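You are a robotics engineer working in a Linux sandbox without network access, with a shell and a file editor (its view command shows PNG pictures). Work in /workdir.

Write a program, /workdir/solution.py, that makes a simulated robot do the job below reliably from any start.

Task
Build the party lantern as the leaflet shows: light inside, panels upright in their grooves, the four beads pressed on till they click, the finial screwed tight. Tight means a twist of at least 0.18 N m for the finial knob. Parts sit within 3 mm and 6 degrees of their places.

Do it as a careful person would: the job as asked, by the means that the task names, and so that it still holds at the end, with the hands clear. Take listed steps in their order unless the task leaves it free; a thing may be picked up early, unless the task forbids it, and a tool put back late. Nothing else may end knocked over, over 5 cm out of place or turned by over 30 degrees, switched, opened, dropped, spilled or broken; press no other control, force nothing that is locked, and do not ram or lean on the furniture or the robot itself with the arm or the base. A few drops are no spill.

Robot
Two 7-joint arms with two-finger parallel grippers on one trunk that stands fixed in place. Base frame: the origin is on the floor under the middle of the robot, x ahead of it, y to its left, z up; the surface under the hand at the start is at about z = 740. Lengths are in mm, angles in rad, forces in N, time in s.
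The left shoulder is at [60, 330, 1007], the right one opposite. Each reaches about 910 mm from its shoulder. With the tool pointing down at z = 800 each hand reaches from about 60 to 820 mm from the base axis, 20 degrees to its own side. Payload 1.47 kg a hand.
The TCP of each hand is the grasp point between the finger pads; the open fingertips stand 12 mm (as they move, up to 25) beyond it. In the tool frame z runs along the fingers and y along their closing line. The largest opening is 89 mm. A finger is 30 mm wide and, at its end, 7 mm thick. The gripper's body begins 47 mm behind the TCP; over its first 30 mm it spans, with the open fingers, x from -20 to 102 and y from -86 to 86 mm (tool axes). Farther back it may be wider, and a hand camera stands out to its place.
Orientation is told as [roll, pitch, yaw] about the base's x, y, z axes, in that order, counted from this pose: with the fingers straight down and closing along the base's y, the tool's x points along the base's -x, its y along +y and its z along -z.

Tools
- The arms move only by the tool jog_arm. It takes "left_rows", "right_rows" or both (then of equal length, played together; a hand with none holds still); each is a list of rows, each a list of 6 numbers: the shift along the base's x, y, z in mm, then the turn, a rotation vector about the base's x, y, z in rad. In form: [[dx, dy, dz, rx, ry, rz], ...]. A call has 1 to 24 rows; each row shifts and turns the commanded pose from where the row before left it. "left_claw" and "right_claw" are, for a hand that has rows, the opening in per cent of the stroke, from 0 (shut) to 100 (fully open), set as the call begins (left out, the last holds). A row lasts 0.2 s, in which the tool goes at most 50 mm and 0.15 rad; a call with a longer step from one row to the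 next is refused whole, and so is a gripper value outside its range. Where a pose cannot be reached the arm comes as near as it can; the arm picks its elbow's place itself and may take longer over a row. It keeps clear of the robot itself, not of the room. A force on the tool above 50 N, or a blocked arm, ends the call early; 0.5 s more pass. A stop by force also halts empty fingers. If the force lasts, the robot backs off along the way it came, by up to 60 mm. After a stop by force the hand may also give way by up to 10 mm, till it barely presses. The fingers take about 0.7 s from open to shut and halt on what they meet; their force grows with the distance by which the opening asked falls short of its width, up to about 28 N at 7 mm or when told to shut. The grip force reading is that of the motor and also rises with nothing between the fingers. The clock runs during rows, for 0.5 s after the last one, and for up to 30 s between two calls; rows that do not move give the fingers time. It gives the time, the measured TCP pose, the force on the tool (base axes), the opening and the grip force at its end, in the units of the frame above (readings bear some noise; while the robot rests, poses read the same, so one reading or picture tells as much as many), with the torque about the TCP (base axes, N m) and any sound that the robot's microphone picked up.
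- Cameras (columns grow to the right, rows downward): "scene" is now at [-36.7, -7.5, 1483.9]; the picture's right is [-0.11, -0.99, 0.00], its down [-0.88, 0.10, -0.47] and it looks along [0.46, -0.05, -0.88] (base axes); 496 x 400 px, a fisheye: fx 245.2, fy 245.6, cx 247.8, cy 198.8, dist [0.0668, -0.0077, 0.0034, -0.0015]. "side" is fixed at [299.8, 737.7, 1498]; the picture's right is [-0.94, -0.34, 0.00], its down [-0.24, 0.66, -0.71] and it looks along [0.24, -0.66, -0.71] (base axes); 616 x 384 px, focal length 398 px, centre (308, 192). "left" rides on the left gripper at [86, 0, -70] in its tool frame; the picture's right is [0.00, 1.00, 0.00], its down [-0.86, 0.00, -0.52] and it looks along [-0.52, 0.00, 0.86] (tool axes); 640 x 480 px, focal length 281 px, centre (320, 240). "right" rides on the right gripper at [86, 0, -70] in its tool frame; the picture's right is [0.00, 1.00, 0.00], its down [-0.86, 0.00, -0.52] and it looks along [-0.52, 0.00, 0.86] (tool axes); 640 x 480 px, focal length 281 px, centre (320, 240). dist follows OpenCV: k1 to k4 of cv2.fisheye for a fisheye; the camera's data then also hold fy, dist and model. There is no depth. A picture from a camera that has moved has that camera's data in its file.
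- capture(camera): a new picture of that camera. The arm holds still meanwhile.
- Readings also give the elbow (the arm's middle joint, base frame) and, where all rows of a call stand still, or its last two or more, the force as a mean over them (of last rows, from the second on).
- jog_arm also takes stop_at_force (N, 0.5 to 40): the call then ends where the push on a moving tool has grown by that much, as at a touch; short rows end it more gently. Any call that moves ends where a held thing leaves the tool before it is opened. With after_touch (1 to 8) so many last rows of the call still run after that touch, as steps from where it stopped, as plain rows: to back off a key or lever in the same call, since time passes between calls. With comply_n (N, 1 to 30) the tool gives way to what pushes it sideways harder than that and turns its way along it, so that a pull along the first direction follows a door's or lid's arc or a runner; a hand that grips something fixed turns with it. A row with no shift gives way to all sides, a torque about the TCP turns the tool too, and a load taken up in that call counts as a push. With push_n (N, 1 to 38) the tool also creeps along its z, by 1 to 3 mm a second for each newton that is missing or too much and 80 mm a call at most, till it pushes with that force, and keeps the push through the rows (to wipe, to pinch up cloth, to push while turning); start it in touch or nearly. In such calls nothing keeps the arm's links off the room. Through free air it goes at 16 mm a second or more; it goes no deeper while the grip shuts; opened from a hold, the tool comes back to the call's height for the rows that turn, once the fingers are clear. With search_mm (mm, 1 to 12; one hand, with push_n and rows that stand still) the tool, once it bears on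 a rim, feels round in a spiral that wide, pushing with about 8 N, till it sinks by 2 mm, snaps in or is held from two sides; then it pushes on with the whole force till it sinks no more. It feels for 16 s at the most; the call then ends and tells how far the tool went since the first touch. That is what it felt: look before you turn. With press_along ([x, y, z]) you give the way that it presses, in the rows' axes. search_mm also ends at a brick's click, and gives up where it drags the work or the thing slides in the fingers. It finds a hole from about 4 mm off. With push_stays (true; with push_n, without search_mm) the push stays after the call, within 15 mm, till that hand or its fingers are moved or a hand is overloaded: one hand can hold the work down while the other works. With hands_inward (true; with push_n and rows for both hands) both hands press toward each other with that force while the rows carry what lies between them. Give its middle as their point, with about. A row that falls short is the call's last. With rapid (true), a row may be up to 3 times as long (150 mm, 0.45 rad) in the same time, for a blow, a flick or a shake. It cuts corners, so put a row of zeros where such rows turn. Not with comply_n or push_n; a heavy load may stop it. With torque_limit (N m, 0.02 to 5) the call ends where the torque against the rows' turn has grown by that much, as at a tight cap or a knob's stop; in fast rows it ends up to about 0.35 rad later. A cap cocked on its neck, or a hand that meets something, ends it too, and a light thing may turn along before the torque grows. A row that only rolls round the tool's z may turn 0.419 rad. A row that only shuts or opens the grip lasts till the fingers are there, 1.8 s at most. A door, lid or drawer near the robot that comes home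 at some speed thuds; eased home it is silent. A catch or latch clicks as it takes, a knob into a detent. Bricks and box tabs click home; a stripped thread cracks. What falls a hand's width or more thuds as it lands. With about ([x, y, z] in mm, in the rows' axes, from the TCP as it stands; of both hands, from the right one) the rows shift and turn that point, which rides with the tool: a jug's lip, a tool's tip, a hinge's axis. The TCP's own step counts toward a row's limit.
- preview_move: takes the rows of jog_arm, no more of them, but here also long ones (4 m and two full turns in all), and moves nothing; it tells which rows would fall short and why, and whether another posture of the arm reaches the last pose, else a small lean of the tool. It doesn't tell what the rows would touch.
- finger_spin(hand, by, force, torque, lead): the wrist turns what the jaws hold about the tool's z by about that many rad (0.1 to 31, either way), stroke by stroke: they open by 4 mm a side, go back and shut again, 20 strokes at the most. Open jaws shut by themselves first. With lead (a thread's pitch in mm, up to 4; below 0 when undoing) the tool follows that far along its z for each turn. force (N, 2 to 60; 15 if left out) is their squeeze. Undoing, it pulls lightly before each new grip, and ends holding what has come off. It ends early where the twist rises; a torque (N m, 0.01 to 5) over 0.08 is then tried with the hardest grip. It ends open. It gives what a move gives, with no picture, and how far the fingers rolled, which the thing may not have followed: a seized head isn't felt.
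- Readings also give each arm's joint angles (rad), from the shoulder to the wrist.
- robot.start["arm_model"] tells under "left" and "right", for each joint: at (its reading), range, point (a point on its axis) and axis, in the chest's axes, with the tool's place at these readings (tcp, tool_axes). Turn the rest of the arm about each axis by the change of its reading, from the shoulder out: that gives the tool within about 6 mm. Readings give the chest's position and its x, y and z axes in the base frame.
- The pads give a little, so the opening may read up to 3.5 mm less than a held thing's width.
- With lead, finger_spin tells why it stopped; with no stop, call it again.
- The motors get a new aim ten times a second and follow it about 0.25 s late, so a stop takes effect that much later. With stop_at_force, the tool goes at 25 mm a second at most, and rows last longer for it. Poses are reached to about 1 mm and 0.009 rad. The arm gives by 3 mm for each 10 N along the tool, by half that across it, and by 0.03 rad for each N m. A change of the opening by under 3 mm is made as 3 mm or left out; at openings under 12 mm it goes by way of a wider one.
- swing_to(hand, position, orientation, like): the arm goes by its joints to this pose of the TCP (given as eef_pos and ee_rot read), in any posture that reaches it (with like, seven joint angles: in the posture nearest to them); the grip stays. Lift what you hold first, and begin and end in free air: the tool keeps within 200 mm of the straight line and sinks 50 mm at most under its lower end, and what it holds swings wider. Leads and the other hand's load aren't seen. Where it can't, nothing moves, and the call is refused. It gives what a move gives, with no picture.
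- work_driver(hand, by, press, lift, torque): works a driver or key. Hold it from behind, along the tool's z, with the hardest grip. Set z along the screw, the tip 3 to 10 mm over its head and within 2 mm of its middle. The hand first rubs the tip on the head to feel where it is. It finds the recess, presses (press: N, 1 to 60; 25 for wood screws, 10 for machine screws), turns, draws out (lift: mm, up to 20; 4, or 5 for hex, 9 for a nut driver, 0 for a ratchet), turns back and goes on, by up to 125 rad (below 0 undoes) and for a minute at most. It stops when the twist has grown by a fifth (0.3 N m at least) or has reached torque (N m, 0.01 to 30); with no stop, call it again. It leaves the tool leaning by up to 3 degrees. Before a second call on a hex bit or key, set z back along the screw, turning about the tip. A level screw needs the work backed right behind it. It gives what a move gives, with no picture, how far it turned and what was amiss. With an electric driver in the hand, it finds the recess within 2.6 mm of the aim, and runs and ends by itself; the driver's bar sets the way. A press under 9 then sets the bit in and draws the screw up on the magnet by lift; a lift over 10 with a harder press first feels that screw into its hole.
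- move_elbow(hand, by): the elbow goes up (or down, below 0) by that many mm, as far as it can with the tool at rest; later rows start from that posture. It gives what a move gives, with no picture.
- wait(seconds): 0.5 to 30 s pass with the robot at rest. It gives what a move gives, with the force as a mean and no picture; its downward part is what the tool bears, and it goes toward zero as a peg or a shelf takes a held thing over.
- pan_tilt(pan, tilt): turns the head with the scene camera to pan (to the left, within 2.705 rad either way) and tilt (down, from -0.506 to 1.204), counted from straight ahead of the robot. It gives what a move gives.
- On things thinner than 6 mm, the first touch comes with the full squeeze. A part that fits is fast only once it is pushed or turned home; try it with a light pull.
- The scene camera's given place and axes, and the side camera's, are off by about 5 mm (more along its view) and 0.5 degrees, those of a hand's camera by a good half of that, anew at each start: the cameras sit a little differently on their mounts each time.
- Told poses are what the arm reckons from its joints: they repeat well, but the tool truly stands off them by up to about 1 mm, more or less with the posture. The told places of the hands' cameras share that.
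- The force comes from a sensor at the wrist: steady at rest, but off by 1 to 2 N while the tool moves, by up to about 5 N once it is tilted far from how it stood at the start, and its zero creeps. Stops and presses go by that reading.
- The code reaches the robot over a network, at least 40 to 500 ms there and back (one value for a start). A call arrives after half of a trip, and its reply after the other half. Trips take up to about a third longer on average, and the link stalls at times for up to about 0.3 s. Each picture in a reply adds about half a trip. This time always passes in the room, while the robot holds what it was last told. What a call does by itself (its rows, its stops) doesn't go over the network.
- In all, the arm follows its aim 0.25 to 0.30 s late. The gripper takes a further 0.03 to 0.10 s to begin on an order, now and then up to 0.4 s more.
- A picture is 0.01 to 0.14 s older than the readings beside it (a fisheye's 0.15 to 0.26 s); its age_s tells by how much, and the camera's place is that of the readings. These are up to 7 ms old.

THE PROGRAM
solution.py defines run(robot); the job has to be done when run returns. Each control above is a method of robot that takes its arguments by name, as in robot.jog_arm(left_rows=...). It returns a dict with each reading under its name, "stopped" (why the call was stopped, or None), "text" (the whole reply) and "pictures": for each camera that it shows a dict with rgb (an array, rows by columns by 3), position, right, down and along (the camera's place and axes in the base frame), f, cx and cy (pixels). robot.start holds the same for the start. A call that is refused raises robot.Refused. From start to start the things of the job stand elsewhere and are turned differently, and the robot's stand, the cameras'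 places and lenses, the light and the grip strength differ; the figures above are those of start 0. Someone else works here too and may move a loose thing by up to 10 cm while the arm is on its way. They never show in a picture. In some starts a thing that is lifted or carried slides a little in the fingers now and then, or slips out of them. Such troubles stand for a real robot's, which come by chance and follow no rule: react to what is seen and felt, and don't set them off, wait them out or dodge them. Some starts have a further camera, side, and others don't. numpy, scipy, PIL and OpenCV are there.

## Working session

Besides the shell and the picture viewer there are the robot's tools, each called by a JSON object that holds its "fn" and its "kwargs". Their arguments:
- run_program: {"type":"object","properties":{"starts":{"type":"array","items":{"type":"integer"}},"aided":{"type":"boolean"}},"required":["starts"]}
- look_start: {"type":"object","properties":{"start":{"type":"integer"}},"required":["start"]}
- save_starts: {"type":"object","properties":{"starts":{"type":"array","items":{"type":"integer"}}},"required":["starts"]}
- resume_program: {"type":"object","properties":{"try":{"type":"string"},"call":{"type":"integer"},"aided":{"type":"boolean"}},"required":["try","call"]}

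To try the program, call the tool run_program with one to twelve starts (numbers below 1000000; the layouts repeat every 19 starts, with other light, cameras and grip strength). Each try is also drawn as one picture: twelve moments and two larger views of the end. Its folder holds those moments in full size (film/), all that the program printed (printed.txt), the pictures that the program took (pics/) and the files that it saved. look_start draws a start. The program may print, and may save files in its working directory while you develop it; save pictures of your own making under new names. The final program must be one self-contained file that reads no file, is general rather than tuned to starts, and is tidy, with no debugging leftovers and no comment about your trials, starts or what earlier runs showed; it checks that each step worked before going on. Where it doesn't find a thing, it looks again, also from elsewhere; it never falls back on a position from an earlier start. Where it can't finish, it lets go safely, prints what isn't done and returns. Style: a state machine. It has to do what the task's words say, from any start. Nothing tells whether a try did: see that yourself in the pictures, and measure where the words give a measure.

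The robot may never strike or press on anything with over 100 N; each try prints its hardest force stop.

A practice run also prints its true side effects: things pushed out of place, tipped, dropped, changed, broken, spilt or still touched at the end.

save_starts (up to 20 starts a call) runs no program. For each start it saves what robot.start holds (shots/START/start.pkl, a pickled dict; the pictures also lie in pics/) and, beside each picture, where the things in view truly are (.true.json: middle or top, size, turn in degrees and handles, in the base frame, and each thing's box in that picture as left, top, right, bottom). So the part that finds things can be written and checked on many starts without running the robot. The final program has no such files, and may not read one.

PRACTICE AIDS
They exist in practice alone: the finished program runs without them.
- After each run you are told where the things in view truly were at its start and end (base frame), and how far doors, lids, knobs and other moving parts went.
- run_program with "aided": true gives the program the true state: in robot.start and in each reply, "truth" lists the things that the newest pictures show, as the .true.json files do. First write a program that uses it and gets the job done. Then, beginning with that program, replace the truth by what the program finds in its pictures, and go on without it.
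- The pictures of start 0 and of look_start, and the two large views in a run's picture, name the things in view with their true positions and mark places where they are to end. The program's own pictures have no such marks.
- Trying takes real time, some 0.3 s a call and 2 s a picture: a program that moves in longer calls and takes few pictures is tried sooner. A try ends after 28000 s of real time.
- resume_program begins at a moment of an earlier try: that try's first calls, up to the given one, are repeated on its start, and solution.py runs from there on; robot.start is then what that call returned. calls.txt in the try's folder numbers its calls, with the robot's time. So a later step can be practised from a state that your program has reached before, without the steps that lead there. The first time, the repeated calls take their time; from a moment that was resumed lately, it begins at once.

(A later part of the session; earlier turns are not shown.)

```bash
cd /workdir && ls && wc -l src/*.py && cat src/a_head.py src/b_shape.py
```

```text
build.py
cal1.py
cal2.py
cal3.py
cal9.pkl
colstat.py
dims.py
ex1.py
ex2.py
ex3.py
explore_base.py
fit1.py
fit2.py
lg.py
lib.py
mont.py
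mounts.pkl
ortho.py
parts_fit.py
pics
runs
shots
show.py
solution.py
src
src_old
start0
t1.py
t_cal.py
t_plan.py
t_run.py
tt.py
v
z.py
zz.py
  110 src/a_head.py
  132 src/b_shape.py
  263 src/c_parts.py
  265 src/d_picture.py
  185 src/e_arm.py
  200 src/f_scene.py
  212 src/g_plan.py
  431 src/h_build.py
   74 src/z_dev.py
 1872 total
"""Builds the party lantern in the order of its leaflet.

The hand cameras find the parts: colour marks give a rough pose, and a fit of the part's
edges gives the exact one.  A state machine (Builder) then takes each part through
choose, approach, grasp, carry, seat, fasten, release and check.

Lengths are in mm and angles in rad.  A pose is a 4x4 matrix; a part's own frame has
its origin in the middle of its foot and z along its axis.
"""
import functools
import heapq
import math
from collections import Counter, namedtuple

import cv2
import numpy as np
from scipy.spatial import ConvexHull
from scipy.spatial.transform import Rotation

# ------------------------------------------------------------------ poses

X, Y, Z = np.eye(3)
DOWN = np.diag([-1.0, 1.0, -1.0])       # the tool's axes with the fingers straight down
QUARTER, HALF, FULL = math.pi / 2, math.pi, 2 * math.pi


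def unit(v):
    return np.asarray(v, float) / (np.linalg.norm(v) + 1e-12)


def turn(vector):
    return cv2.Rodrigues(np.asarray(vector, float))[0]


def turn_of(matrix):
    return Rotation.from_matrix(matrix).as_rotvec()


def pose(position=(0, 0, 0), axes=None):
    result = np.eye(4)
    result[:3, 3] = position
    if axes is not None:
        result[:3, :3] = axes
    return result


def inverse(p):
    return pose(-p[:3, :3].T @ p[:3, 3], p[:3, :3].T)


def apply(p, points):
    return np.asarray(points, float) @ p[:3, :3].T + p[:3, 3]


def shifted(p, shift):
    return pose(p[:3, 3] + shift, p[:3, :3])


def nudged(p, step, axes=np.eye(3)):
    """The pose shifted by step[:3] and turned about its origin by step[3:6], both in axes."""
    return pose(p[:3, 3] + axes @ step[:3], turn(axes @ step[3:6]) @ p[:3, :3])


def step_between(a, b):
    """The shift and the turn, in the base's axes, that take the pose a to b."""
    return np.r_[b[:3, 3] - a[:3, 3], turn_of(b[:3, :3] @ a[:3, :3].T)]


def gap_between(a, b):
    """How far apart two poses are: a distance and an angle."""
    step = step_between(a, b)
    return np.linalg.norm(step[:3]), np.linalg.norm(step[3:])


def raised(p, height):
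    return shifted(p, Z * height)


def upright(position, yaw=0.0):
    return pose(position, turn(Z * yaw))


def yaw_of(p):
    return np.arctan2(p[..., 1, 0] - p[..., 0, 1], p[..., 0, 0] + p[..., 1, 1])


def tilt_of(p):
    return math.acos(np.clip(p[2, 2], -1, 1))


def rotation_onto(a, b):
    """The least turn that takes the direction a to b."""
    return unit(np.cross(a, b)) * math.acos(np.clip(unit(a) @ unit(b), -1, 1))


def wrap(angle, period=FULL):
    return (angle + period / 2) % period - period / 2


def heading(angle):
    return np.array([math.cos(angle), math.sin(angle), 0.0])


def apart(a, b):
    """The level distance of two poses."""
    return float(np.linalg.norm(a[:2, 3] - b[:2, 3]))


def ramp(value, zero, one):
    return np.clip((value - zero) / (one - zero), 0, 1)


# ------------------------------------------------------------------ shapes

TONES = ("red", "green", "gold", "brown", "white", "paper", "dark")
CORNERS = ((1, 1), (-1, 1), (-1, -1), (1, -1))


def box(x, y, z):
    return [(i, j, k) for i in x for j in y for k in z]


def square(half, z, centre=(0, 0)):
    return [(centre[0] + i * half, centre[1] + j * half, z) for i, j in CORNERS]


def circle(radius, z, centre=(0, 0), sides=24):
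    return [(centre[0] + radius * math.cos(a), centre[1] + radius * math.sin(a), z)
            for a in np.arange(sides) * FULL / sides]


def turned(profile, centre=(0, 0), sides=24):
    return [point for radius, z in profile for point in circle(radius, z, centre, sides)]


def spaced(a, b, spacing):
    count = max(1, round(np.linalg.norm(b - a) / spacing))
    return a + (np.arange(count)[:, None] + 0.5) / count * (b - a)


class Shape:
    """Convex solids, and sample points on those of their edges that a picture can show."""

    def __init__(self, spacing=2.0):
        self.spacing = spacing
        self.hulls, self.planes, self.tones = [], [], []
        self.edges = np.zeros((0, 14))      # point, tangent, two face normals, tone, is a rim
        self.wire = np.zeros((0, 3))        # points on all edges, for clearances

    def edge(self, a, b, first, second, tone, rim, keep):
        rest = np.r_[unit(b - a), first, second, TONES.index(tone), rim]
        rows = [np.r_[point, rest] for point in spaced(a, b, self.spacing) if keep(point)]
        self.edges = np.vstack([self.edges, *rows])

    def solid(self, points, tone, keep=lambda point: True):
        """Adds the convex hull of the points; keep(point) tells which of its edges show."""
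        hull = ConvexHull(np.asarray(points, float))
        self.hulls.append(hull.points[hull.vertices])
        self.planes.append(np.unique(hull.equations.round(5), axis=0))
        self.tones.append(tone)
        wire = [self.wire, self.hulls[-1]]
        for face, others in enumerate(hull.neighbors):
            for corner, other in enumerate(others):
                first, second = hull.equations[face, :3], hull.equations[other, :3]
                if other > face and first @ second < 0.99999:
                    a, b = hull.points[np.delete(hull.simplices[face], corner)]
                    wire.append(spaced(a, b, 2 * self.spacing))
                    if keep:
                        self.edge(a, b, first, second, tone, False, keep)
        self.wire = np.vstack(wire)
        return self

    def rim(self, loop, face, tone, keep=lambda point: True):
        """Adds the rim of a face: anticlockwise about its normal for a hole, else clockwise."""
        loop = np.asarray(loop, float)
        for a, b in zip(loop, np.roll(loop, -1, axis=0)):
            self.edge(a, b, face, unit(np.cross(face, b - a)), tone, True, keep)
        return self

    def add(self, other, at):
        axes = at[:3, :3]
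        self.hulls += [apply(at, hull) for hull in other.hulls]
        for planes in other.planes:
            normals = planes[:, :3] @ axes.T
            self.planes.append(np.c_[normals, planes[:, 3] - normals @ at[:3, 3]])
        self.tones += other.tones
        vectors = (other.edges[:, 3:12].reshape(-1, 3) @ axes.T).reshape(-1, 9)
        self.edges = np.vstack([self.edges, np.c_[apply(at, other.edges[:, :3]), vectors, other.edges[:, 12:]]])
        self.wire = np.vstack([self.wire, apply(at, other.wire)])
        return self

    def finish(self):
        corners = np.vstack(self.hulls)
        self.corners = corners[ConvexHull(corners).vertices]
        self.low, self.high = corners.min(0), corners.max(0)
        self.middle = (self.low + self.high) / 2
        self.balls = [(h.mean(0), np.linalg.norm(h - h.mean(0), axis=1).max()) for h in self.hulls]
        self.wire = self.wire[np.unique(np.round(self.wire / 2), axis=0, return_index=True)[1]]
        return self

    def hides(self, eye, points):
        """Which of the points lie behind this shape as seen from the eye (own frame)."""
        hidden = np.zeros(len(points), bool)
        rays = points - eye
        squares = (rays * rays).sum(1)
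        for planes, (centre, radius) in zip(self.planes, self.balls):
            along = np.clip(rays @ (centre - eye) / squares, 0, 1)
            near = np.linalg.norm(eye + along[:, None] * rays - centre, axis=1) < radius
            near = np.flatnonzero(near & ~hidden)
            if len(near):
                rate = rays[near] @ planes[:, :3].T
                rate[np.abs(rate) < 1e-9] = 1e-9
                hit = -(planes[:, :3] @ eye + planes[:, 3]) / rate
                enter = np.where(rate < 0, hit, 0).max(1)
                leave = np.where(rate > 0, hit, 1).min(1)
                hidden[near] = enter < leave
        return hidden

    def distance(self, points, limit):
        """How near the points (own frame) come at the least, up to limit; below 0 inside."""
        points = points[((points > self.low - limit) & (points < self.high + limit)).all(1)]
        if not len(points):
            return limit
        return min(limit, min((points @ p[:, :3].T + p[:, 3]).max(1).min() for p in self.planes))


def joined(bodies):
    """One shape made of (shape, pose) pairs."""
    whole = Shape()
    for shape, at in bodies:
        whole.add(shape, at)
    return whole.finish()


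def clearance(shape, at, other, there, limit):
    """The room between two shapes, up to limit."""
    to_other = inverse(there) @ at
    corners = apply(to_other, shape.corners)
    if (corners.min(0) > other.high + limit).any() or (corners.max(0) < other.low - limit).any():
        return limit
    return min(other.distance(apply(to_other, shape.wire), limit),
               shape.distance(apply(inverse(to_other), other.wire), limit))
```

```bash
cd /workdir && cat src/c_parts.py src/d_picture.py
```

```text
# ------------------------------------------------------------------ the hand

STROKE = 89.0


def tip_reach(opening):
    """How far the fingertips stand beyond the TCP."""
    return math.sqrt(55.0 ** 2 - (opening / 2 - 9.0) ** 2) - 30.04


def finger_shape():
    """The finger on the tool's +y side, with the middle of its pad's end at the origin."""
    def slab(half, faces, end, radius, back):
        arc = [(half - radius + radius * math.cos(a), end - radius + radius * math.sin(a))
               for a in np.linspace(0, QUARTER, 4)] + [(half, back)]
        return [(side * x, y, z) for x, z in arc for side in (-1, 1) for y in faces]

    shape = Shape(1.0)
    shape.solid(slab(14.8, (0, 3.7), -0.9, 3, -39), "dark", lambda p: p[2] > -35)
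    shape.solid(slab(16, (3.7, 7), 0.4, 4, -40), "dark", lambda p: p[2] > -17)
    shape.solid(box((-8, 8), (7, 12.5), (-40, -9)), "dark", None)
    shape.solid(box((-17, 17), (2, 20), (-58, -41)), "dark", None)
    return shape.finish()


def palm_shape():
    """The gripper's body with its camera and the wrist."""
    shape = Shape(3.0)
    shape.solid(box((-22, 22), (-52, 52), (-47,)) + box((-37, 37), (-52, 52), (-150,)), "white", None)
    shape.solid(box((-57, -30), (-17, 17), (-125, -80)), "dark", None)
    shape.solid(box((72, 105), (-14, 14), (-100, -78)) + box((90, 96), (-14, 14), (-65,)), "dark", None)
    shape.solid(box((72,), (-8, 8), (-100, -85)) + box((37,), (-8, 8), (-132, -115)), "dark", None)
    shape.solid(turned([(42, -150), (48, -290)], sides=8), "white", None)
    return shape.finish()


FINGER, PALM = finger_shape(), palm_shape()
LINK = Shape(3.0).solid(box((-16, 16), (2, 20), (-44,)) + box((-16, 16), (45,), (-60, -85))
                        + box((-16, 16), (8,), (-85,)), "dark", None).finish()
FOREARM = Shape(8.0).solid(turned([(55, -45), (55, 350)], sides=8), "white", None).finish()


def finger_poses(tool, opening):
    return [tool @ upright((0, side * opening / 2, tip_reach(opening)), QUARTER * (1 - side))
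            for side in (1, -1)]


def hand_bodies(tool, opening):
    """The two fingers, then the rest of the hand, as (shape, pose) pairs."""
    fingers = finger_poses(tool, opening)
    return [(shape, at) for shape in (FINGER, LINK) for at in fingers] + [(PALM, tool)]


@functools.lru_cache(maxsize=None)
def hand_shapes(opening):
    """The fingers as one shape and the rest of the hand as another, in the tool's frame."""
    bodies = hand_bodies(np.eye(4), opening)
    return joined(bodies[:2]), joined(bodies[2:])


# ------------------------------------------------------------------ the kit

TABLE, MAT = 740.0, 749.0               # levels
PLATE, ROD_TOP = 20.0, 146.0            # heights in the lantern's base
RODS = [(55.0 * i, 55.0 * j) for i, j in CORNERS]


def base_shape():
    shape = Shape(3.0).solid(square(75, 0) + square(75, PLATE), "brown", None)
    shape.rim(square(75, PLATE)[::-1], Z, "brown")
    for rod in RODS:
        shape.solid(turned([(2.5, PLATE), (2.5, ROD_TOP - 2), (1.2, ROD_TOP)], rod, 12), "gold",
                    lambda p: p[2] > PLATE + 5)
        shape.rim(square(10.3, PLATE, rod), Z, "brown")
    return shape.solid(turned([(23.9, PLATE), (23.9, PLATE + 5.6)]), "gold").finish()


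def light_shape():
    shape = Shape(2.0).solid(turned([(19, 0), (19, 29), (18, 30)]), "white")
    flame = turned([(1.5, 30), (3.9, 35), (3.5, 39), (0.5, 47)], sides=12)
    return shape.solid(flame, "gold", lambda p: p[2] > 32).finish()


def post_shape():
    shape = Shape(2.0).solid(square(6, 0) + square(6, 110), "red", None)
    for i, j in CORNERS:
        shape.solid(box((2.7 * i, 10 * i), (2.7 * j, 10 * j), (0, 110)), "red", lambda p: abs(p[:2]).max() > 6.5)
    for k in range(4):
        side = upright((0, 0, 0), k * QUARTER)
        for left in (-10, 2.7):
            face = apply(side, [(10, left, 0), (10, left, 110), (10, left + 7.3, 110), (10, left + 7.3, 0)])
            shape.rim(face, side[:3, 0], "red", lambda p: abs(p[2] - 55) > 54.9)
    return shape.rim(circle(3.05, 110, sides=12), Z, "red").finish()


def panel_shape():
    return Shape(2.0).solid(box((-48, 48), (-2, 2), (0, 101)), "gold").finish()


def frame_shape():
    shape = Shape(3.0)
    for side in (1, -1):
        shape.solid(box((35.3 * side, 72 * side), (-72, 72), (0, 12)), "brown", None)
        shape.solid(box((-35.3, 35.3), (35.3 * side, 72 * side), (0, 12)), "brown", None)
    shape.rim(square(71.9, 12)[::-1], Z, "brown").rim(square(35.3, 12), Z, "brown")
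    for rod in RODS:
        shape.rim(circle(3.5, 12, rod, 12), Z, "brown")
    return shape.finish()


def bead_shape():
    return Shape(1.5).solid(turned([(9, 0), (9, 15), (6.4, 18.6), (2.5, 20.8)]), "gold").finish()


def large_roof_shape():
    shape = Shape(2.5)
    shape.solid(square(66, 33) + square(66, 36.6) + square(38, 45), "green", None)
    shape.solid(square(38, 45) + square(18, 56), "green", None)
    shape.rim(square(66, 36.6)[::-1], Z, "green", lambda p: abs(p[:2]).min() < 62)
    shape.solid(square(18, 56) + square(18, 76), "red", lambda p: p[2] > 59)
    shape.solid(square(5, 76) + square(5, 90) + square(3, 96), "red", lambda p: 77 < p[2] < 95.9)
    shape.solid(turned([(2.5, 96), (2.5, 109), (1.8, 110)], sides=12), "gold", lambda p: p[2] > 97)
    shape.solid(square(32, 0) + square(39.5, 7.5) + square(39.5, 33), "red", None)
    return shape.finish()


def small_roof_shape():
    shape = Shape(2.0).solid(square(40, 0) + square(40, 2.7) + square(11, 12), "green", None)
    shape.rim(square(40, 2.7)[::-1], Z, "green", lambda p: abs(p[:2]).min() < 36)
    shape.solid(square(11, 12) + square(11, 26), "red", lambda p: p[2] > 15)
    return shape.rim(square(5.5, 26), Z, "red").finish()


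def finial_shape():
    shape = Shape(1.5)
    shape.solid(turned([(10.4, 0), (12.9, 3.2), (12.9, 13.4), (9.6, 16.7), (6.3, 19)]), "gold", lambda p: p[2] < 18.9)
    shape.solid(turned([(6.3, 19), (8.3, 23.9), (5.7, 30.1), (0.6, 35)]), "gold", lambda p: p[2] > 19.1)
    return shape.finish()


def marks(tone, points, weight=1.0):
    """Points at which a thing shows the tone or, with a weight below 0, doesn't."""
    return [(*point, TONES.index(tone), weight) for point in points]


def border(half, z, along):
    """Points on the sides of a square."""
    return [p for t in along for p in ((half, t, z), (-half, t, z), (t, half, z), (t, -half, z))]


def column(heights, x=0.0, y=0.0):
    return [(x, y, z) for z in heights]


def lying(radius, middle, axis=Y):
    """The pose of a part that lies on its side."""
    return pose(Z * radius, turn(axis * QUARTER)) @ pose(-Z * middle)


class Kind:
    """A sort of thing.

    period is the turn about its axis after which it looks the same (0 if it is round).
    Its marks within core of the middle show however it is turned.  rests are the poses
    in which it can stand or lie, each with the headings that differ.
    """

    def __init__(self, name, shape, period, core, signs, count=1, side=None, headings=None):
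        self.name, self.shape, self.period, self.core, self.count = name, shape, period, core, count
        self.marks = np.array(signs, float)
        if headings is None:
            headings = np.arange(0, period or 0.1, QUARTER / 12)
        self.rests = [(np.eye(4), headings)]
        if side is not None:
            self.rests.append((side, np.arange(0, FULL, FULL / (48 if period else 12))))

    def twins(self, at):
        """The poses that look the same as this one."""
        if not self.period and tilt_of(at) > 0.1:
            at = self.nearest(at, pose(axes=turn(rotation_onto(Z, at[:3, 2]))
                                       @ turn(Z * math.atan2(at[1, 2], at[0, 2]))))
        return [at @ upright((0, 0, 0), yaw) for yaw in np.arange(0, FULL - 0.01, self.period or FULL / 24)]

    def nearest(self, at, like):
        """Of the poses that look the same as at, the one that is turned most like the other."""
        yaw = yaw_of(inverse(at) @ like)
        return at @ upright((0, 0, 0), yaw - wrap(yaw, self.period) if self.period else yaw)


BASE = Kind("base", base_shape(), QUARTER, 70,
            marks("brown", circle(66, PLATE, sides=8) + border(69, PLATE, (-68, -35, 35)))
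            + marks("gold", circle(23, 25, sides=6) + [(*rod, z) for rod in RODS for z in (60, 100, 138)])
            + marks("brown", border(86, PLATE, (-60, 0, 60)), -0.4))
LIGHT = Kind("light", light_shape(), 0, 15,
             marks("white", circle(14, 28, sides=8) + circle(12, 16, sides=4)) + marks("gold", column((36, 39)), 2)
             + marks("white", circle(32, 22, sides=8), -1), side=lying(19, 15))
POST = Kind("post", post_shape(), QUARTER, 10,
            marks("red", column((6, 25, 45, 55, 65, 85)) + square(7, 109) + square(7, 4))
            + marks("red", circle(20, 108, sides=8), -0.5), count=4, side=lying(10, 55))
PANEL = Kind("panel", panel_shape(), HALF, 5,
             marks("gold", [(x, 0, 99) for x in range(-44, 45, 11)] + column((40, 60, 80), 45)
                   + column((40, 60, 80), -45)) + marks("gold", [(-58, 0, 99), (58, 0, 99)], -1), count=4)
FRAME = Kind("top frame", frame_shape(), QUARTER, 62,
             marks("brown", circle(61, 12, sides=8) + border(67, 12, (-66, -35, 35)) + border(41, 12, (-40, 0)))
             + marks("brown", border(82, 12, (-60, 0, 60)) + square(20, 12), -0.7))
BEAD = Kind("bead", bead_shape(), 0, 12,
            marks("gold", circle(6, 11, sides=6) + column((4, 17))) + marks("gold", circle(19, 10, sides=10), -0.7),
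            count=4, side=lying(9, 10))
LARGE_ROOF = Kind("large roof", large_roof_shape(), QUARTER, 60,
                  marks("green", border(59, 38, (-45, 0, 45)) + border(42, 44, (0,))) + marks("red", square(11, 75))
                  + marks("green", border(76, 36, (-55, 0, 55)), -0.7))
SMALL_ROOF = Kind("small roof", small_roof_shape(), QUARTER, 36,
                  marks("green", border(33, 4, (-22, 0, 22))) + marks("red", square(7, 24))
                  + marks("green", border(50, 3, (-32, 0, 32)), -0.7))
FINIAL = Kind("finial", finial_shape(), 0, 12,
              marks("gold", circle(10, 8, sides=6) + column((3, 14, 22, 26, 29)))
              + marks("gold", circle(24, 8, sides=10), -0.5), side=lying(12.9, 8))

# The posts stand on a row of pins on the mat and the panels in a row of racks beside them.
# The mat's frame has its origin under the first pin.
MAT_MIDDLE, MAT_HALF, MAT_CORNER = np.array([90.0, -155.0]), np.array([159.5, 379.0]), 18.0
STORED = ([(POST, upright((60.0 * k, 0, 0))) for k in range(4)]
          + [(PANEL, upright((60.0 * k, 130, 0), QUARTER)) for k in range(4)])
HOLDERS = {POST: Shape().solid(square(2, 0) + square(2, 26), "dark", None).finish(),
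           PANEL: Shape().solid(box((-49, 49), (-11, 11), (0, 19)), "dark", None).finish()}
STORE = Kind("rows of posts and panels", joined((kind.shape, at) for kind, at in STORED), FULL, 10,
             [(*apply(at, mark[:3]), *mark[3:]) for kind, at in STORED for mark in kind.marks],
             headings=np.arange(-0.6, 0.61, 0.025))
LEAFLET = Kind("leaflet", Shape(5.0).solid(box((-8, 180), (-220, 220), (0,)) + box((-8,), (-220, 220), (15,))
                                           + box((152, 180), (-220, 220), (272,)), "paper", None).finish(), FULL, 30,
               marks("paper", [(x, y, 10 + 1.56 * x) for x in (4, 20, 50) for y in np.linspace(-195, 195, 9)])
               + marks("paper", [(-16, y, 0) for y in np.linspace(-195, 195, 14)]
                       + [(x, y, 10 + 1.56 * x) for x in (4, 20) for y in (-235, 235)], -1),
               headings=np.arange(-0.6, 0.61, 0.04))


# The steps of the leaflet, each with the part's place in the base's frame, and for each
# kind the heights above its place at which it passes a rim; the first has to be met exactly.
Step = namedtuple("Step", "kind place")
FRAME_FOOT, ROOF_FOOT = 122.0, 126.5
STEPS = ([Step(LIGHT, upright(Z * PLATE))]
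         + [Step(POST, upright((*rod, FRAME_FOOT - 110))) for rod in RODS]
         + [Step(PANEL, upright(55 * heading(k * QUARTER) + Z * PLATE, (k + 1) * QUARTER)) for k in range(4)]
         + [Step(FRAME, upright(Z * FRAME_FOOT))]
         + [Step(BEAD, upright((*rod, FRAME_FOOT + 12.7))) for rod in RODS]
         + [Step(LARGE_ROOF, upright(Z * ROOF_FOOT)), Step(SMALL_ROOF, upright(Z * (ROOF_FOOT + 76))),
            Step(FINIAL, upright(Z * (ROOF_FOOT + 102)))])
RIMS = {LIGHT: (5.6,), POST: (134, 8), PANEL: (102, 126), FRAME: (24,), BEAD: (11, 6), LARGE_ROOF: (7.5,),
        SMALL_ROOF: (34, 20, 14), FINIAL: (8,)}

# How a part is taken: the fingers close along its y to this width, on the point touch,
# which lies bite behind their tips and may be moved along x by one of slides.
Grip = namedtuple("Grip", "width touch bite slides")
GRIPS = {LIGHT: Grip(38, (0, 0, 20), 11, (0,)),
         POST: Grip(20, (0, 0, 94), 16, (0,)),
         PANEL: Grip(4, (0, 0, 86), 18, (0, -20, 20)),
         FRAME: Grip(36.7, (0, -53.65, 7), 6, (0,)),
         BEAD: Grip(18, (0, 0, 9.5), 7, (0,)),
         LARGE_ROOF: Grip(36, (0, 0, 68), 9, (0,)),
         SMALL_ROOF: Grip(22, (0, 0, 21), 6.5, (0,)),
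         FINIAL: Grip(25.8, (0, 0, 10), 7.5, (0,))}


# ------------------------------------------------------------------ pictures

def tones_of(rgb):
    """How well each colour fits each of TONES, from 0 to 1, along a new first axis."""
    red, green, blue = (rgb[..., k] + 6.0 for k in range(3))
    a, b = np.log(red / green), np.log(green / blue)
    pale = ramp(a + b, 0.56, 0.4) * ramp(a, -0.15, -0.05)
    return np.stack([
        ramp(a, 0.6, 0.9) * ramp(a - b, 0.2, 0.5),
        ramp(a, 0.0, -0.3),
        ramp(b, 0.62, 0.92) * ramp(a, 0.85, 0.62),
        ramp(a - b, 0.04, 0.2) * ramp(a, 1.0, 0.75) * ramp(a, 0.15, 0.28) * ramp(green, 150, 120),
        pale * ramp(green, 85, 125),
        pale * ramp(green, 40, 60) * ramp(green, 235, 210),
        ramp(red, 125, 85) * ramp(np.abs(a) + np.abs(b), 0.6, 0.35)])


class Picture:
    """A hand camera's picture with the tool's pose and the fingers' opening at that moment."""

    def __init__(self, shot, tool, mount, opening):
        self.rgb = np.asarray(shot["rgb"], np.float32)
        self.focal = float(shot["f"])
        self.centre = np.array([shot["cx"], shot["cy"]], float) - 0.5
        self.size = np.array(self.rgb.shape[1::-1])
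        self.tool, self.mount, self.opening = tool, mount, opening
        self._tones = None

    @property
    def camera(self):
        return self.tool @ self.mount

    @property
    def tones(self):
        """The maps of TONES, each widened by a pixel."""
        if self._tones is None:
            maps = tones_of(cv2.GaussianBlur(self.rgb, (0, 0), 0.9))
            self._tones = np.array([cv2.dilate(m, np.ones((3, 3))) for m in maps], np.float16)
        return self._tones

    def pixels(self, local):
        """The pixels of points given in the camera's frame."""
        return self.centre + self.focal * local[..., :2] / np.maximum(local[..., 2:], 1.0)

    def shows(self, pixels, margin=3):
        return ((pixels >= margin) & (pixels <= self.size - 1 - margin)).all(-1)

    def hand(self):
        """The parts of the hand that are in the camera's view."""
        return hand_bodies(self.tool, self.opening)[:4]


def visible_edges(picture, shape, at, others):
    """The edge samples of the shape that the picture should show, with pixels and outward normals."""
    to_camera = inverse(picture.camera) @ at
    eye = inverse(to_camera)[:3, 3]
    edges = shape.edges
    view = eye - edges[:, :3]
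    view /= np.linalg.norm(view, axis=1, keepdims=True)
    first, second = (view * edges[:, 6:9]).sum(1), (view * edges[:, 9:12]).sum(1)
    rim = edges[:, 13] > 0
    edges = edges[np.where(rim, first > 0.15, first * second < 0)]
    rim = edges[:, 13:] > 0
    local = apply(to_camera, edges[:, :3])
    pixels = picture.pixels(local)
    outward = np.where(rim, edges[:, 9:12], edges[:, 6:9] + edges[:, 9:12])
    tangents = picture.pixels(apply(to_camera, edges[:, :3] + 0.1 * edges[:, 3:6])) - pixels
    lengths = np.linalg.norm(tangents, axis=1)
    normals = tangents[:, ::-1] * (1, -1) / (lengths[:, None] + 1e-9)
    side = picture.pixels(apply(to_camera, edges[:, :3] + 0.1 * outward)) - pixels
    normals *= np.sign((normals * side).sum(1))[:, None]
    good = picture.shows(pixels) & (local[:, 2] > 20) & (lengths * local[:, 2] > 0.02 * picture.focal)
    lifted = edges[:, :3] + 0.3 * np.where(rim, edges[:, 6:9], outward)
    good[good] = ~shape.hides(eye, lifted[good])
    for other, there in others:
        if good.any():
            to_other = inverse(there) @ at
            good[good] = ~other.hides(apply(to_other, eye), apply(to_other, edges[good, :3]))
    chosen = np.flatnonzero(good)
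    cells = np.round(pixels[chosen] / 2).astype(int) @ (1, 4096)
    chosen = chosen[np.unique(cells, return_index=True)[1]]
    return edges[chosen], pixels[chosen], normals[chosen]


def find_edges(picture, edges, pixels, normals, reach):
    """Seeks each edge along its normal; gives how far off it lies and how clear it is (0 to 1)."""
    steps = np.arange(-reach - 3, reach + 3.1, 0.5)
    profile = 0
    for side in (-1.0, 0.0, 1.0):
        spots = (pixels[:, None] + steps[None, :, None] * normals[:, None]
                 + side * (normals[:, ::-1] * (1, -1))[:, None]).astype(np.float32)
        profile = profile + cv2.remap(picture.rgb, spots[..., 0], spots[..., 1], cv2.INTER_LINEAR,
                                      borderMode=cv2.BORDER_REPLICATE) / 3
    rows, count = np.arange(len(edges)), len(steps) - 10
    tone = tones_of(profile)[edges[:, 12].astype(int), rows]

    def mean(values, shifts):
        return sum(values[:, 5 + k:5 + k + count] for k in shifts) / len(shifts)

    inside, outside = mean(tone, (-2, -3, -4, -5)), mean(tone, (2, 3, 4, 5))
    before, after = mean(profile, (-1, -2)), mean(profile, (1, 2))
    slope = np.linalg.norm((after - before) * (0.55, 0.75, 0.37), axis=2)
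    contrast = np.linalg.norm(np.log((after + 12) / (before + 12)), axis=2)
    clear = (0.15 + 0.85 * inside) * contrast / (contrast + 0.25) * (0.55 + 0.45 * (inside - outside))
    peak = np.zeros_like(slope, bool)
    peak[:, 1:-1] = (slope[:, 1:-1] >= slope[:, :-2]) & (slope[:, 1:-1] > slope[:, 2:])
    places = steps[5:5 + count]
    best = (clear * peak * np.exp(-0.5 * (places / reach) ** 2)).argmax(1).clip(1, count - 2)
    left, top, right = (slope[rows, best + k] for k in (-1, 0, 1))
    fine = 0.25 * (left - right) / np.minimum(left - 2 * top + right, -1e-6)
    return places[best] + fine.clip(-0.25, 0.25), (clear * peak)[rows, best]


class Match:
    """The edges of one shape as they were found in one picture."""

    def __init__(self, picture, shape, at, others, reach):
        edges, pixels, self.normals = visible_edges(picture, shape, at, others)
        self.picture, self.points = picture, edges[:, :3]
        self.off, clear = np.zeros((2, 0))
        if len(edges):
            self.off, clear = find_edges(picture, edges, pixels, self.normals, reach)
        self.found = pixels + self.off[:, None] * self.normals
        self.weights = ramp(clear, 0.04, 0.3)

    def misses(self, to_camera):
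        return ((self.picture.pixels(apply(to_camera, self.points)) - self.found) * self.normals).sum(1)


def solve(misses, weights, start, spread, scale, rounds=3):
    """Robust least squares for parameters that are expected within spread of zero."""
    values = np.array(start, float)
    probes = np.diag(np.minimum(spread, 1.0) * 1e-3)
    for _ in range(rounds):
        now = misses(values)
        slopes = np.array([(misses(values + p) - now) / p.sum() for p in probes]).T * spread
        firm = weights / (1 + (now / scale) ** 2)
        normal = slopes.T @ (slopes * firm[:, None]) + np.eye(len(values))
        values = values - spread * np.linalg.solve(normal, slopes.T @ (firm * now) + values / spread)
    return values


def support_of(misses, weights):
    """The share of the edge samples that were found where they belong."""
    return float((ramp(np.abs(misses), 1.4, 0.5) * ramp(weights, 0, 0.3)).sum() / (len(misses) + 3))


class Fit:
    """A shape's pose fitted to pictures.

    spread tells how far each of its three shifts and three turns (in axes, about its
    middle) may be from the guess; others are the bodies that may hide it.
    """

    def __init__(self, shape, guess, pictures, spread, others=(), axes=np.eye(3), reaches=(8, 5, 3, 2)):
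        spread = np.r_[spread, 0.2]         # the last: how much too large things look, in pixels
        values = np.zeros(7)
        start, back = guess @ pose(shape.middle), pose(-shape.middle)
        views = [inverse(picture.camera) for picture in pictures]

        def placed(v):
            return nudged(start, v, axes) @ back

        def misses(v):
            at = placed(v)
            return np.concatenate([m.misses(view @ at) for m, view in zip(matches, views)]) + v[6]

        for reach in reaches:
            matches = [Match(p, shape, placed(values), [*others, *p.hand()], reach) for p in pictures]
            weights = np.concatenate([m.weights for m in matches])
            values = solve(misses, weights, values, spread, 0.3 * reach)
        self.pose, self.count = placed(values), len(weights)
        self.support = support_of(misses(values), weights)


def calibrate(pictures, base, others):
    """Fits the camera's mount to the open fingers and to views of the base from several sides.

    The pictures get the new mount.  Gives the base's pose and the least support of any picture.
    """
    told = pictures[0].mount
    spread = np.array([3, 3, 8, 0.008, 0.008, 0.008, 6, 6, 0.7, 0.001, 0.001, 0.05, 0.2])
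    values = np.zeros(len(spread))
    sights = [(picture, BASE.shape, None) for picture in pictures]
    sights += [(picture, FINGER, at) for picture in pictures for at in finger_poses(picture.tool, picture.opening)]

    def adopt(v):
        for picture in pictures:
            picture.mount = nudged(told, v, told[:3, :3])
        return [nudged(base, v[6:]) if at is None else at for _, _, at in sights]

    def misses(v):
        return [m.misses(inverse(m.picture.camera) @ at) + v[12] for m, at in zip(matches, adopt(v))]

    for reach in (14, 11, 8, 6, 4, 3, 2, 2):
        matches = [Match(picture, shape, at, [] if shape is FINGER else [*others, *picture.hand()], reach)
                   for (picture, shape, _), at in zip(sights, adopt(values))]
        weights = np.concatenate([m.weights for m in matches])
        values = solve(lambda v: np.concatenate(misses(v)), weights, values, spread, 0.3 * reach, 2)
    supports = [support_of(miss, m.weights) for miss, m in zip(misses(values), matches)]
    return nudged(base, values[6:]), min(supports[:len(pictures)] + [np.mean(supports[len(pictures):])])


class Evidence:
    """What pictures say for a kind of thing at a place, leaving out what known bodies explain."""

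    def __init__(self, pictures, bodies):
        self.views = [(p, inverse(p.camera), *self.cover(p, [*bodies, *p.hand()])) for p in pictures]

    @staticmethod
    def cover(picture, bodies):
        """For each pixel, the depth and the tone of the nearest known solid."""
        depth = np.full(picture.rgb.shape[:2], np.inf, np.float32)
        tones = np.full(picture.rgb.shape[:2], -1, np.int16)
        to_camera = inverse(picture.camera)
        solids = [(apply(to_camera @ at, hull), tone) for shape, at in bodies
                  for hull, tone in zip(shape.hulls, shape.tones)]
        for local, tone in sorted(solids, key=lambda solid: -solid[0][:, 2].mean()):
            if local[:, 2].min() > 5:
                outline = cv2.convexHull(picture.pixels(local).round().astype(np.int32))
                for layer, value in ((depth, float(local[:, 2].mean())), (tones, TONES.index(tone))):
                    cv2.fillConvexPoly(layer, outline, value)
                    cv2.polylines(layer, [outline], True, value, 3)
        return depth, tones

    def scores(self, signs, spots):
        """For each spot, how well the marks show around it (up to 1), and in how many views."""
        tones, weights = signs[:, 3].astype(int), signs[:, 4]
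        shown, seen = np.zeros((2, len(spots), len(signs)), np.float32)
        for picture, to_camera, depth, covering in self.views:
            local = apply(to_camera, spots)[:, None] + signs[:, :3] @ to_camera[:3, :3].T
            pixels = picture.pixels(local)
            valid = picture.shows(pixels) & (local[..., 2] > 30) & (local[..., 2] < 620)
            u, v = np.moveaxis((pixels * valid[..., None]).round().astype(int), -1, 0)
            valid &= (depth[v, u] > local[..., 2]) & (covering[v, u] != tones)
            shown += picture.tones[tones, v, u] * valid
            seen += valid
        own, foreign = np.maximum(weights, 0), np.minimum(weights, 0)
        score = shown @ own / (seen @ own + 0.15 * own.sum())
        score += shown @ foreign / (seen @ (weights < 0) + 1)
        return score, seen @ own / own.sum()

    def score(self, kind, at):
        signs = np.c_[kind.marks[:, :3] @ at[:3, :3].T, kind.marks[:, 3:]]
        score, views = self.scores(signs, at[None, :3, 3])
        return float(score[0]), float(views[0])

    def search(self, kind, spots, least=0.4, most=6):
        """Rough poses of the kind resting on some of the spots, the likeliest first."""
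        found = []
        for rest, headings in kind.rests:
            signs = np.c_[apply(rest, kind.marks[:, :3]), kind.marks[:, 3:]]
            core = self.scores(signs[(signs[:, 4] > 0) & (np.hypot(*signs[:, :2].T) <= kind.core)], spots)[0]
            likely = spots[np.argsort(-core)[:min(1500, int((core > 0.3).sum()))]]
            table = np.array([self.scores(np.c_[signs[:, :3] @ turn(Z * yaw).T, signs[:, 3:]], likely)[0]
                              for yaw in headings])
            found += [(table[k, i], upright(likely[i], headings[k]) @ rest, likely[i])
                      for i, k in enumerate(table.argmax(0)) if table[k, i] > least]
        best = []
        for score, at, spot in sorted(found, key=lambda item: -item[0]):
            if len(best) < most and all(np.linalg.norm(spot - other) > 14 for _, other in best):
                best.append((at, spot))
        return [at for at, _ in best]
```

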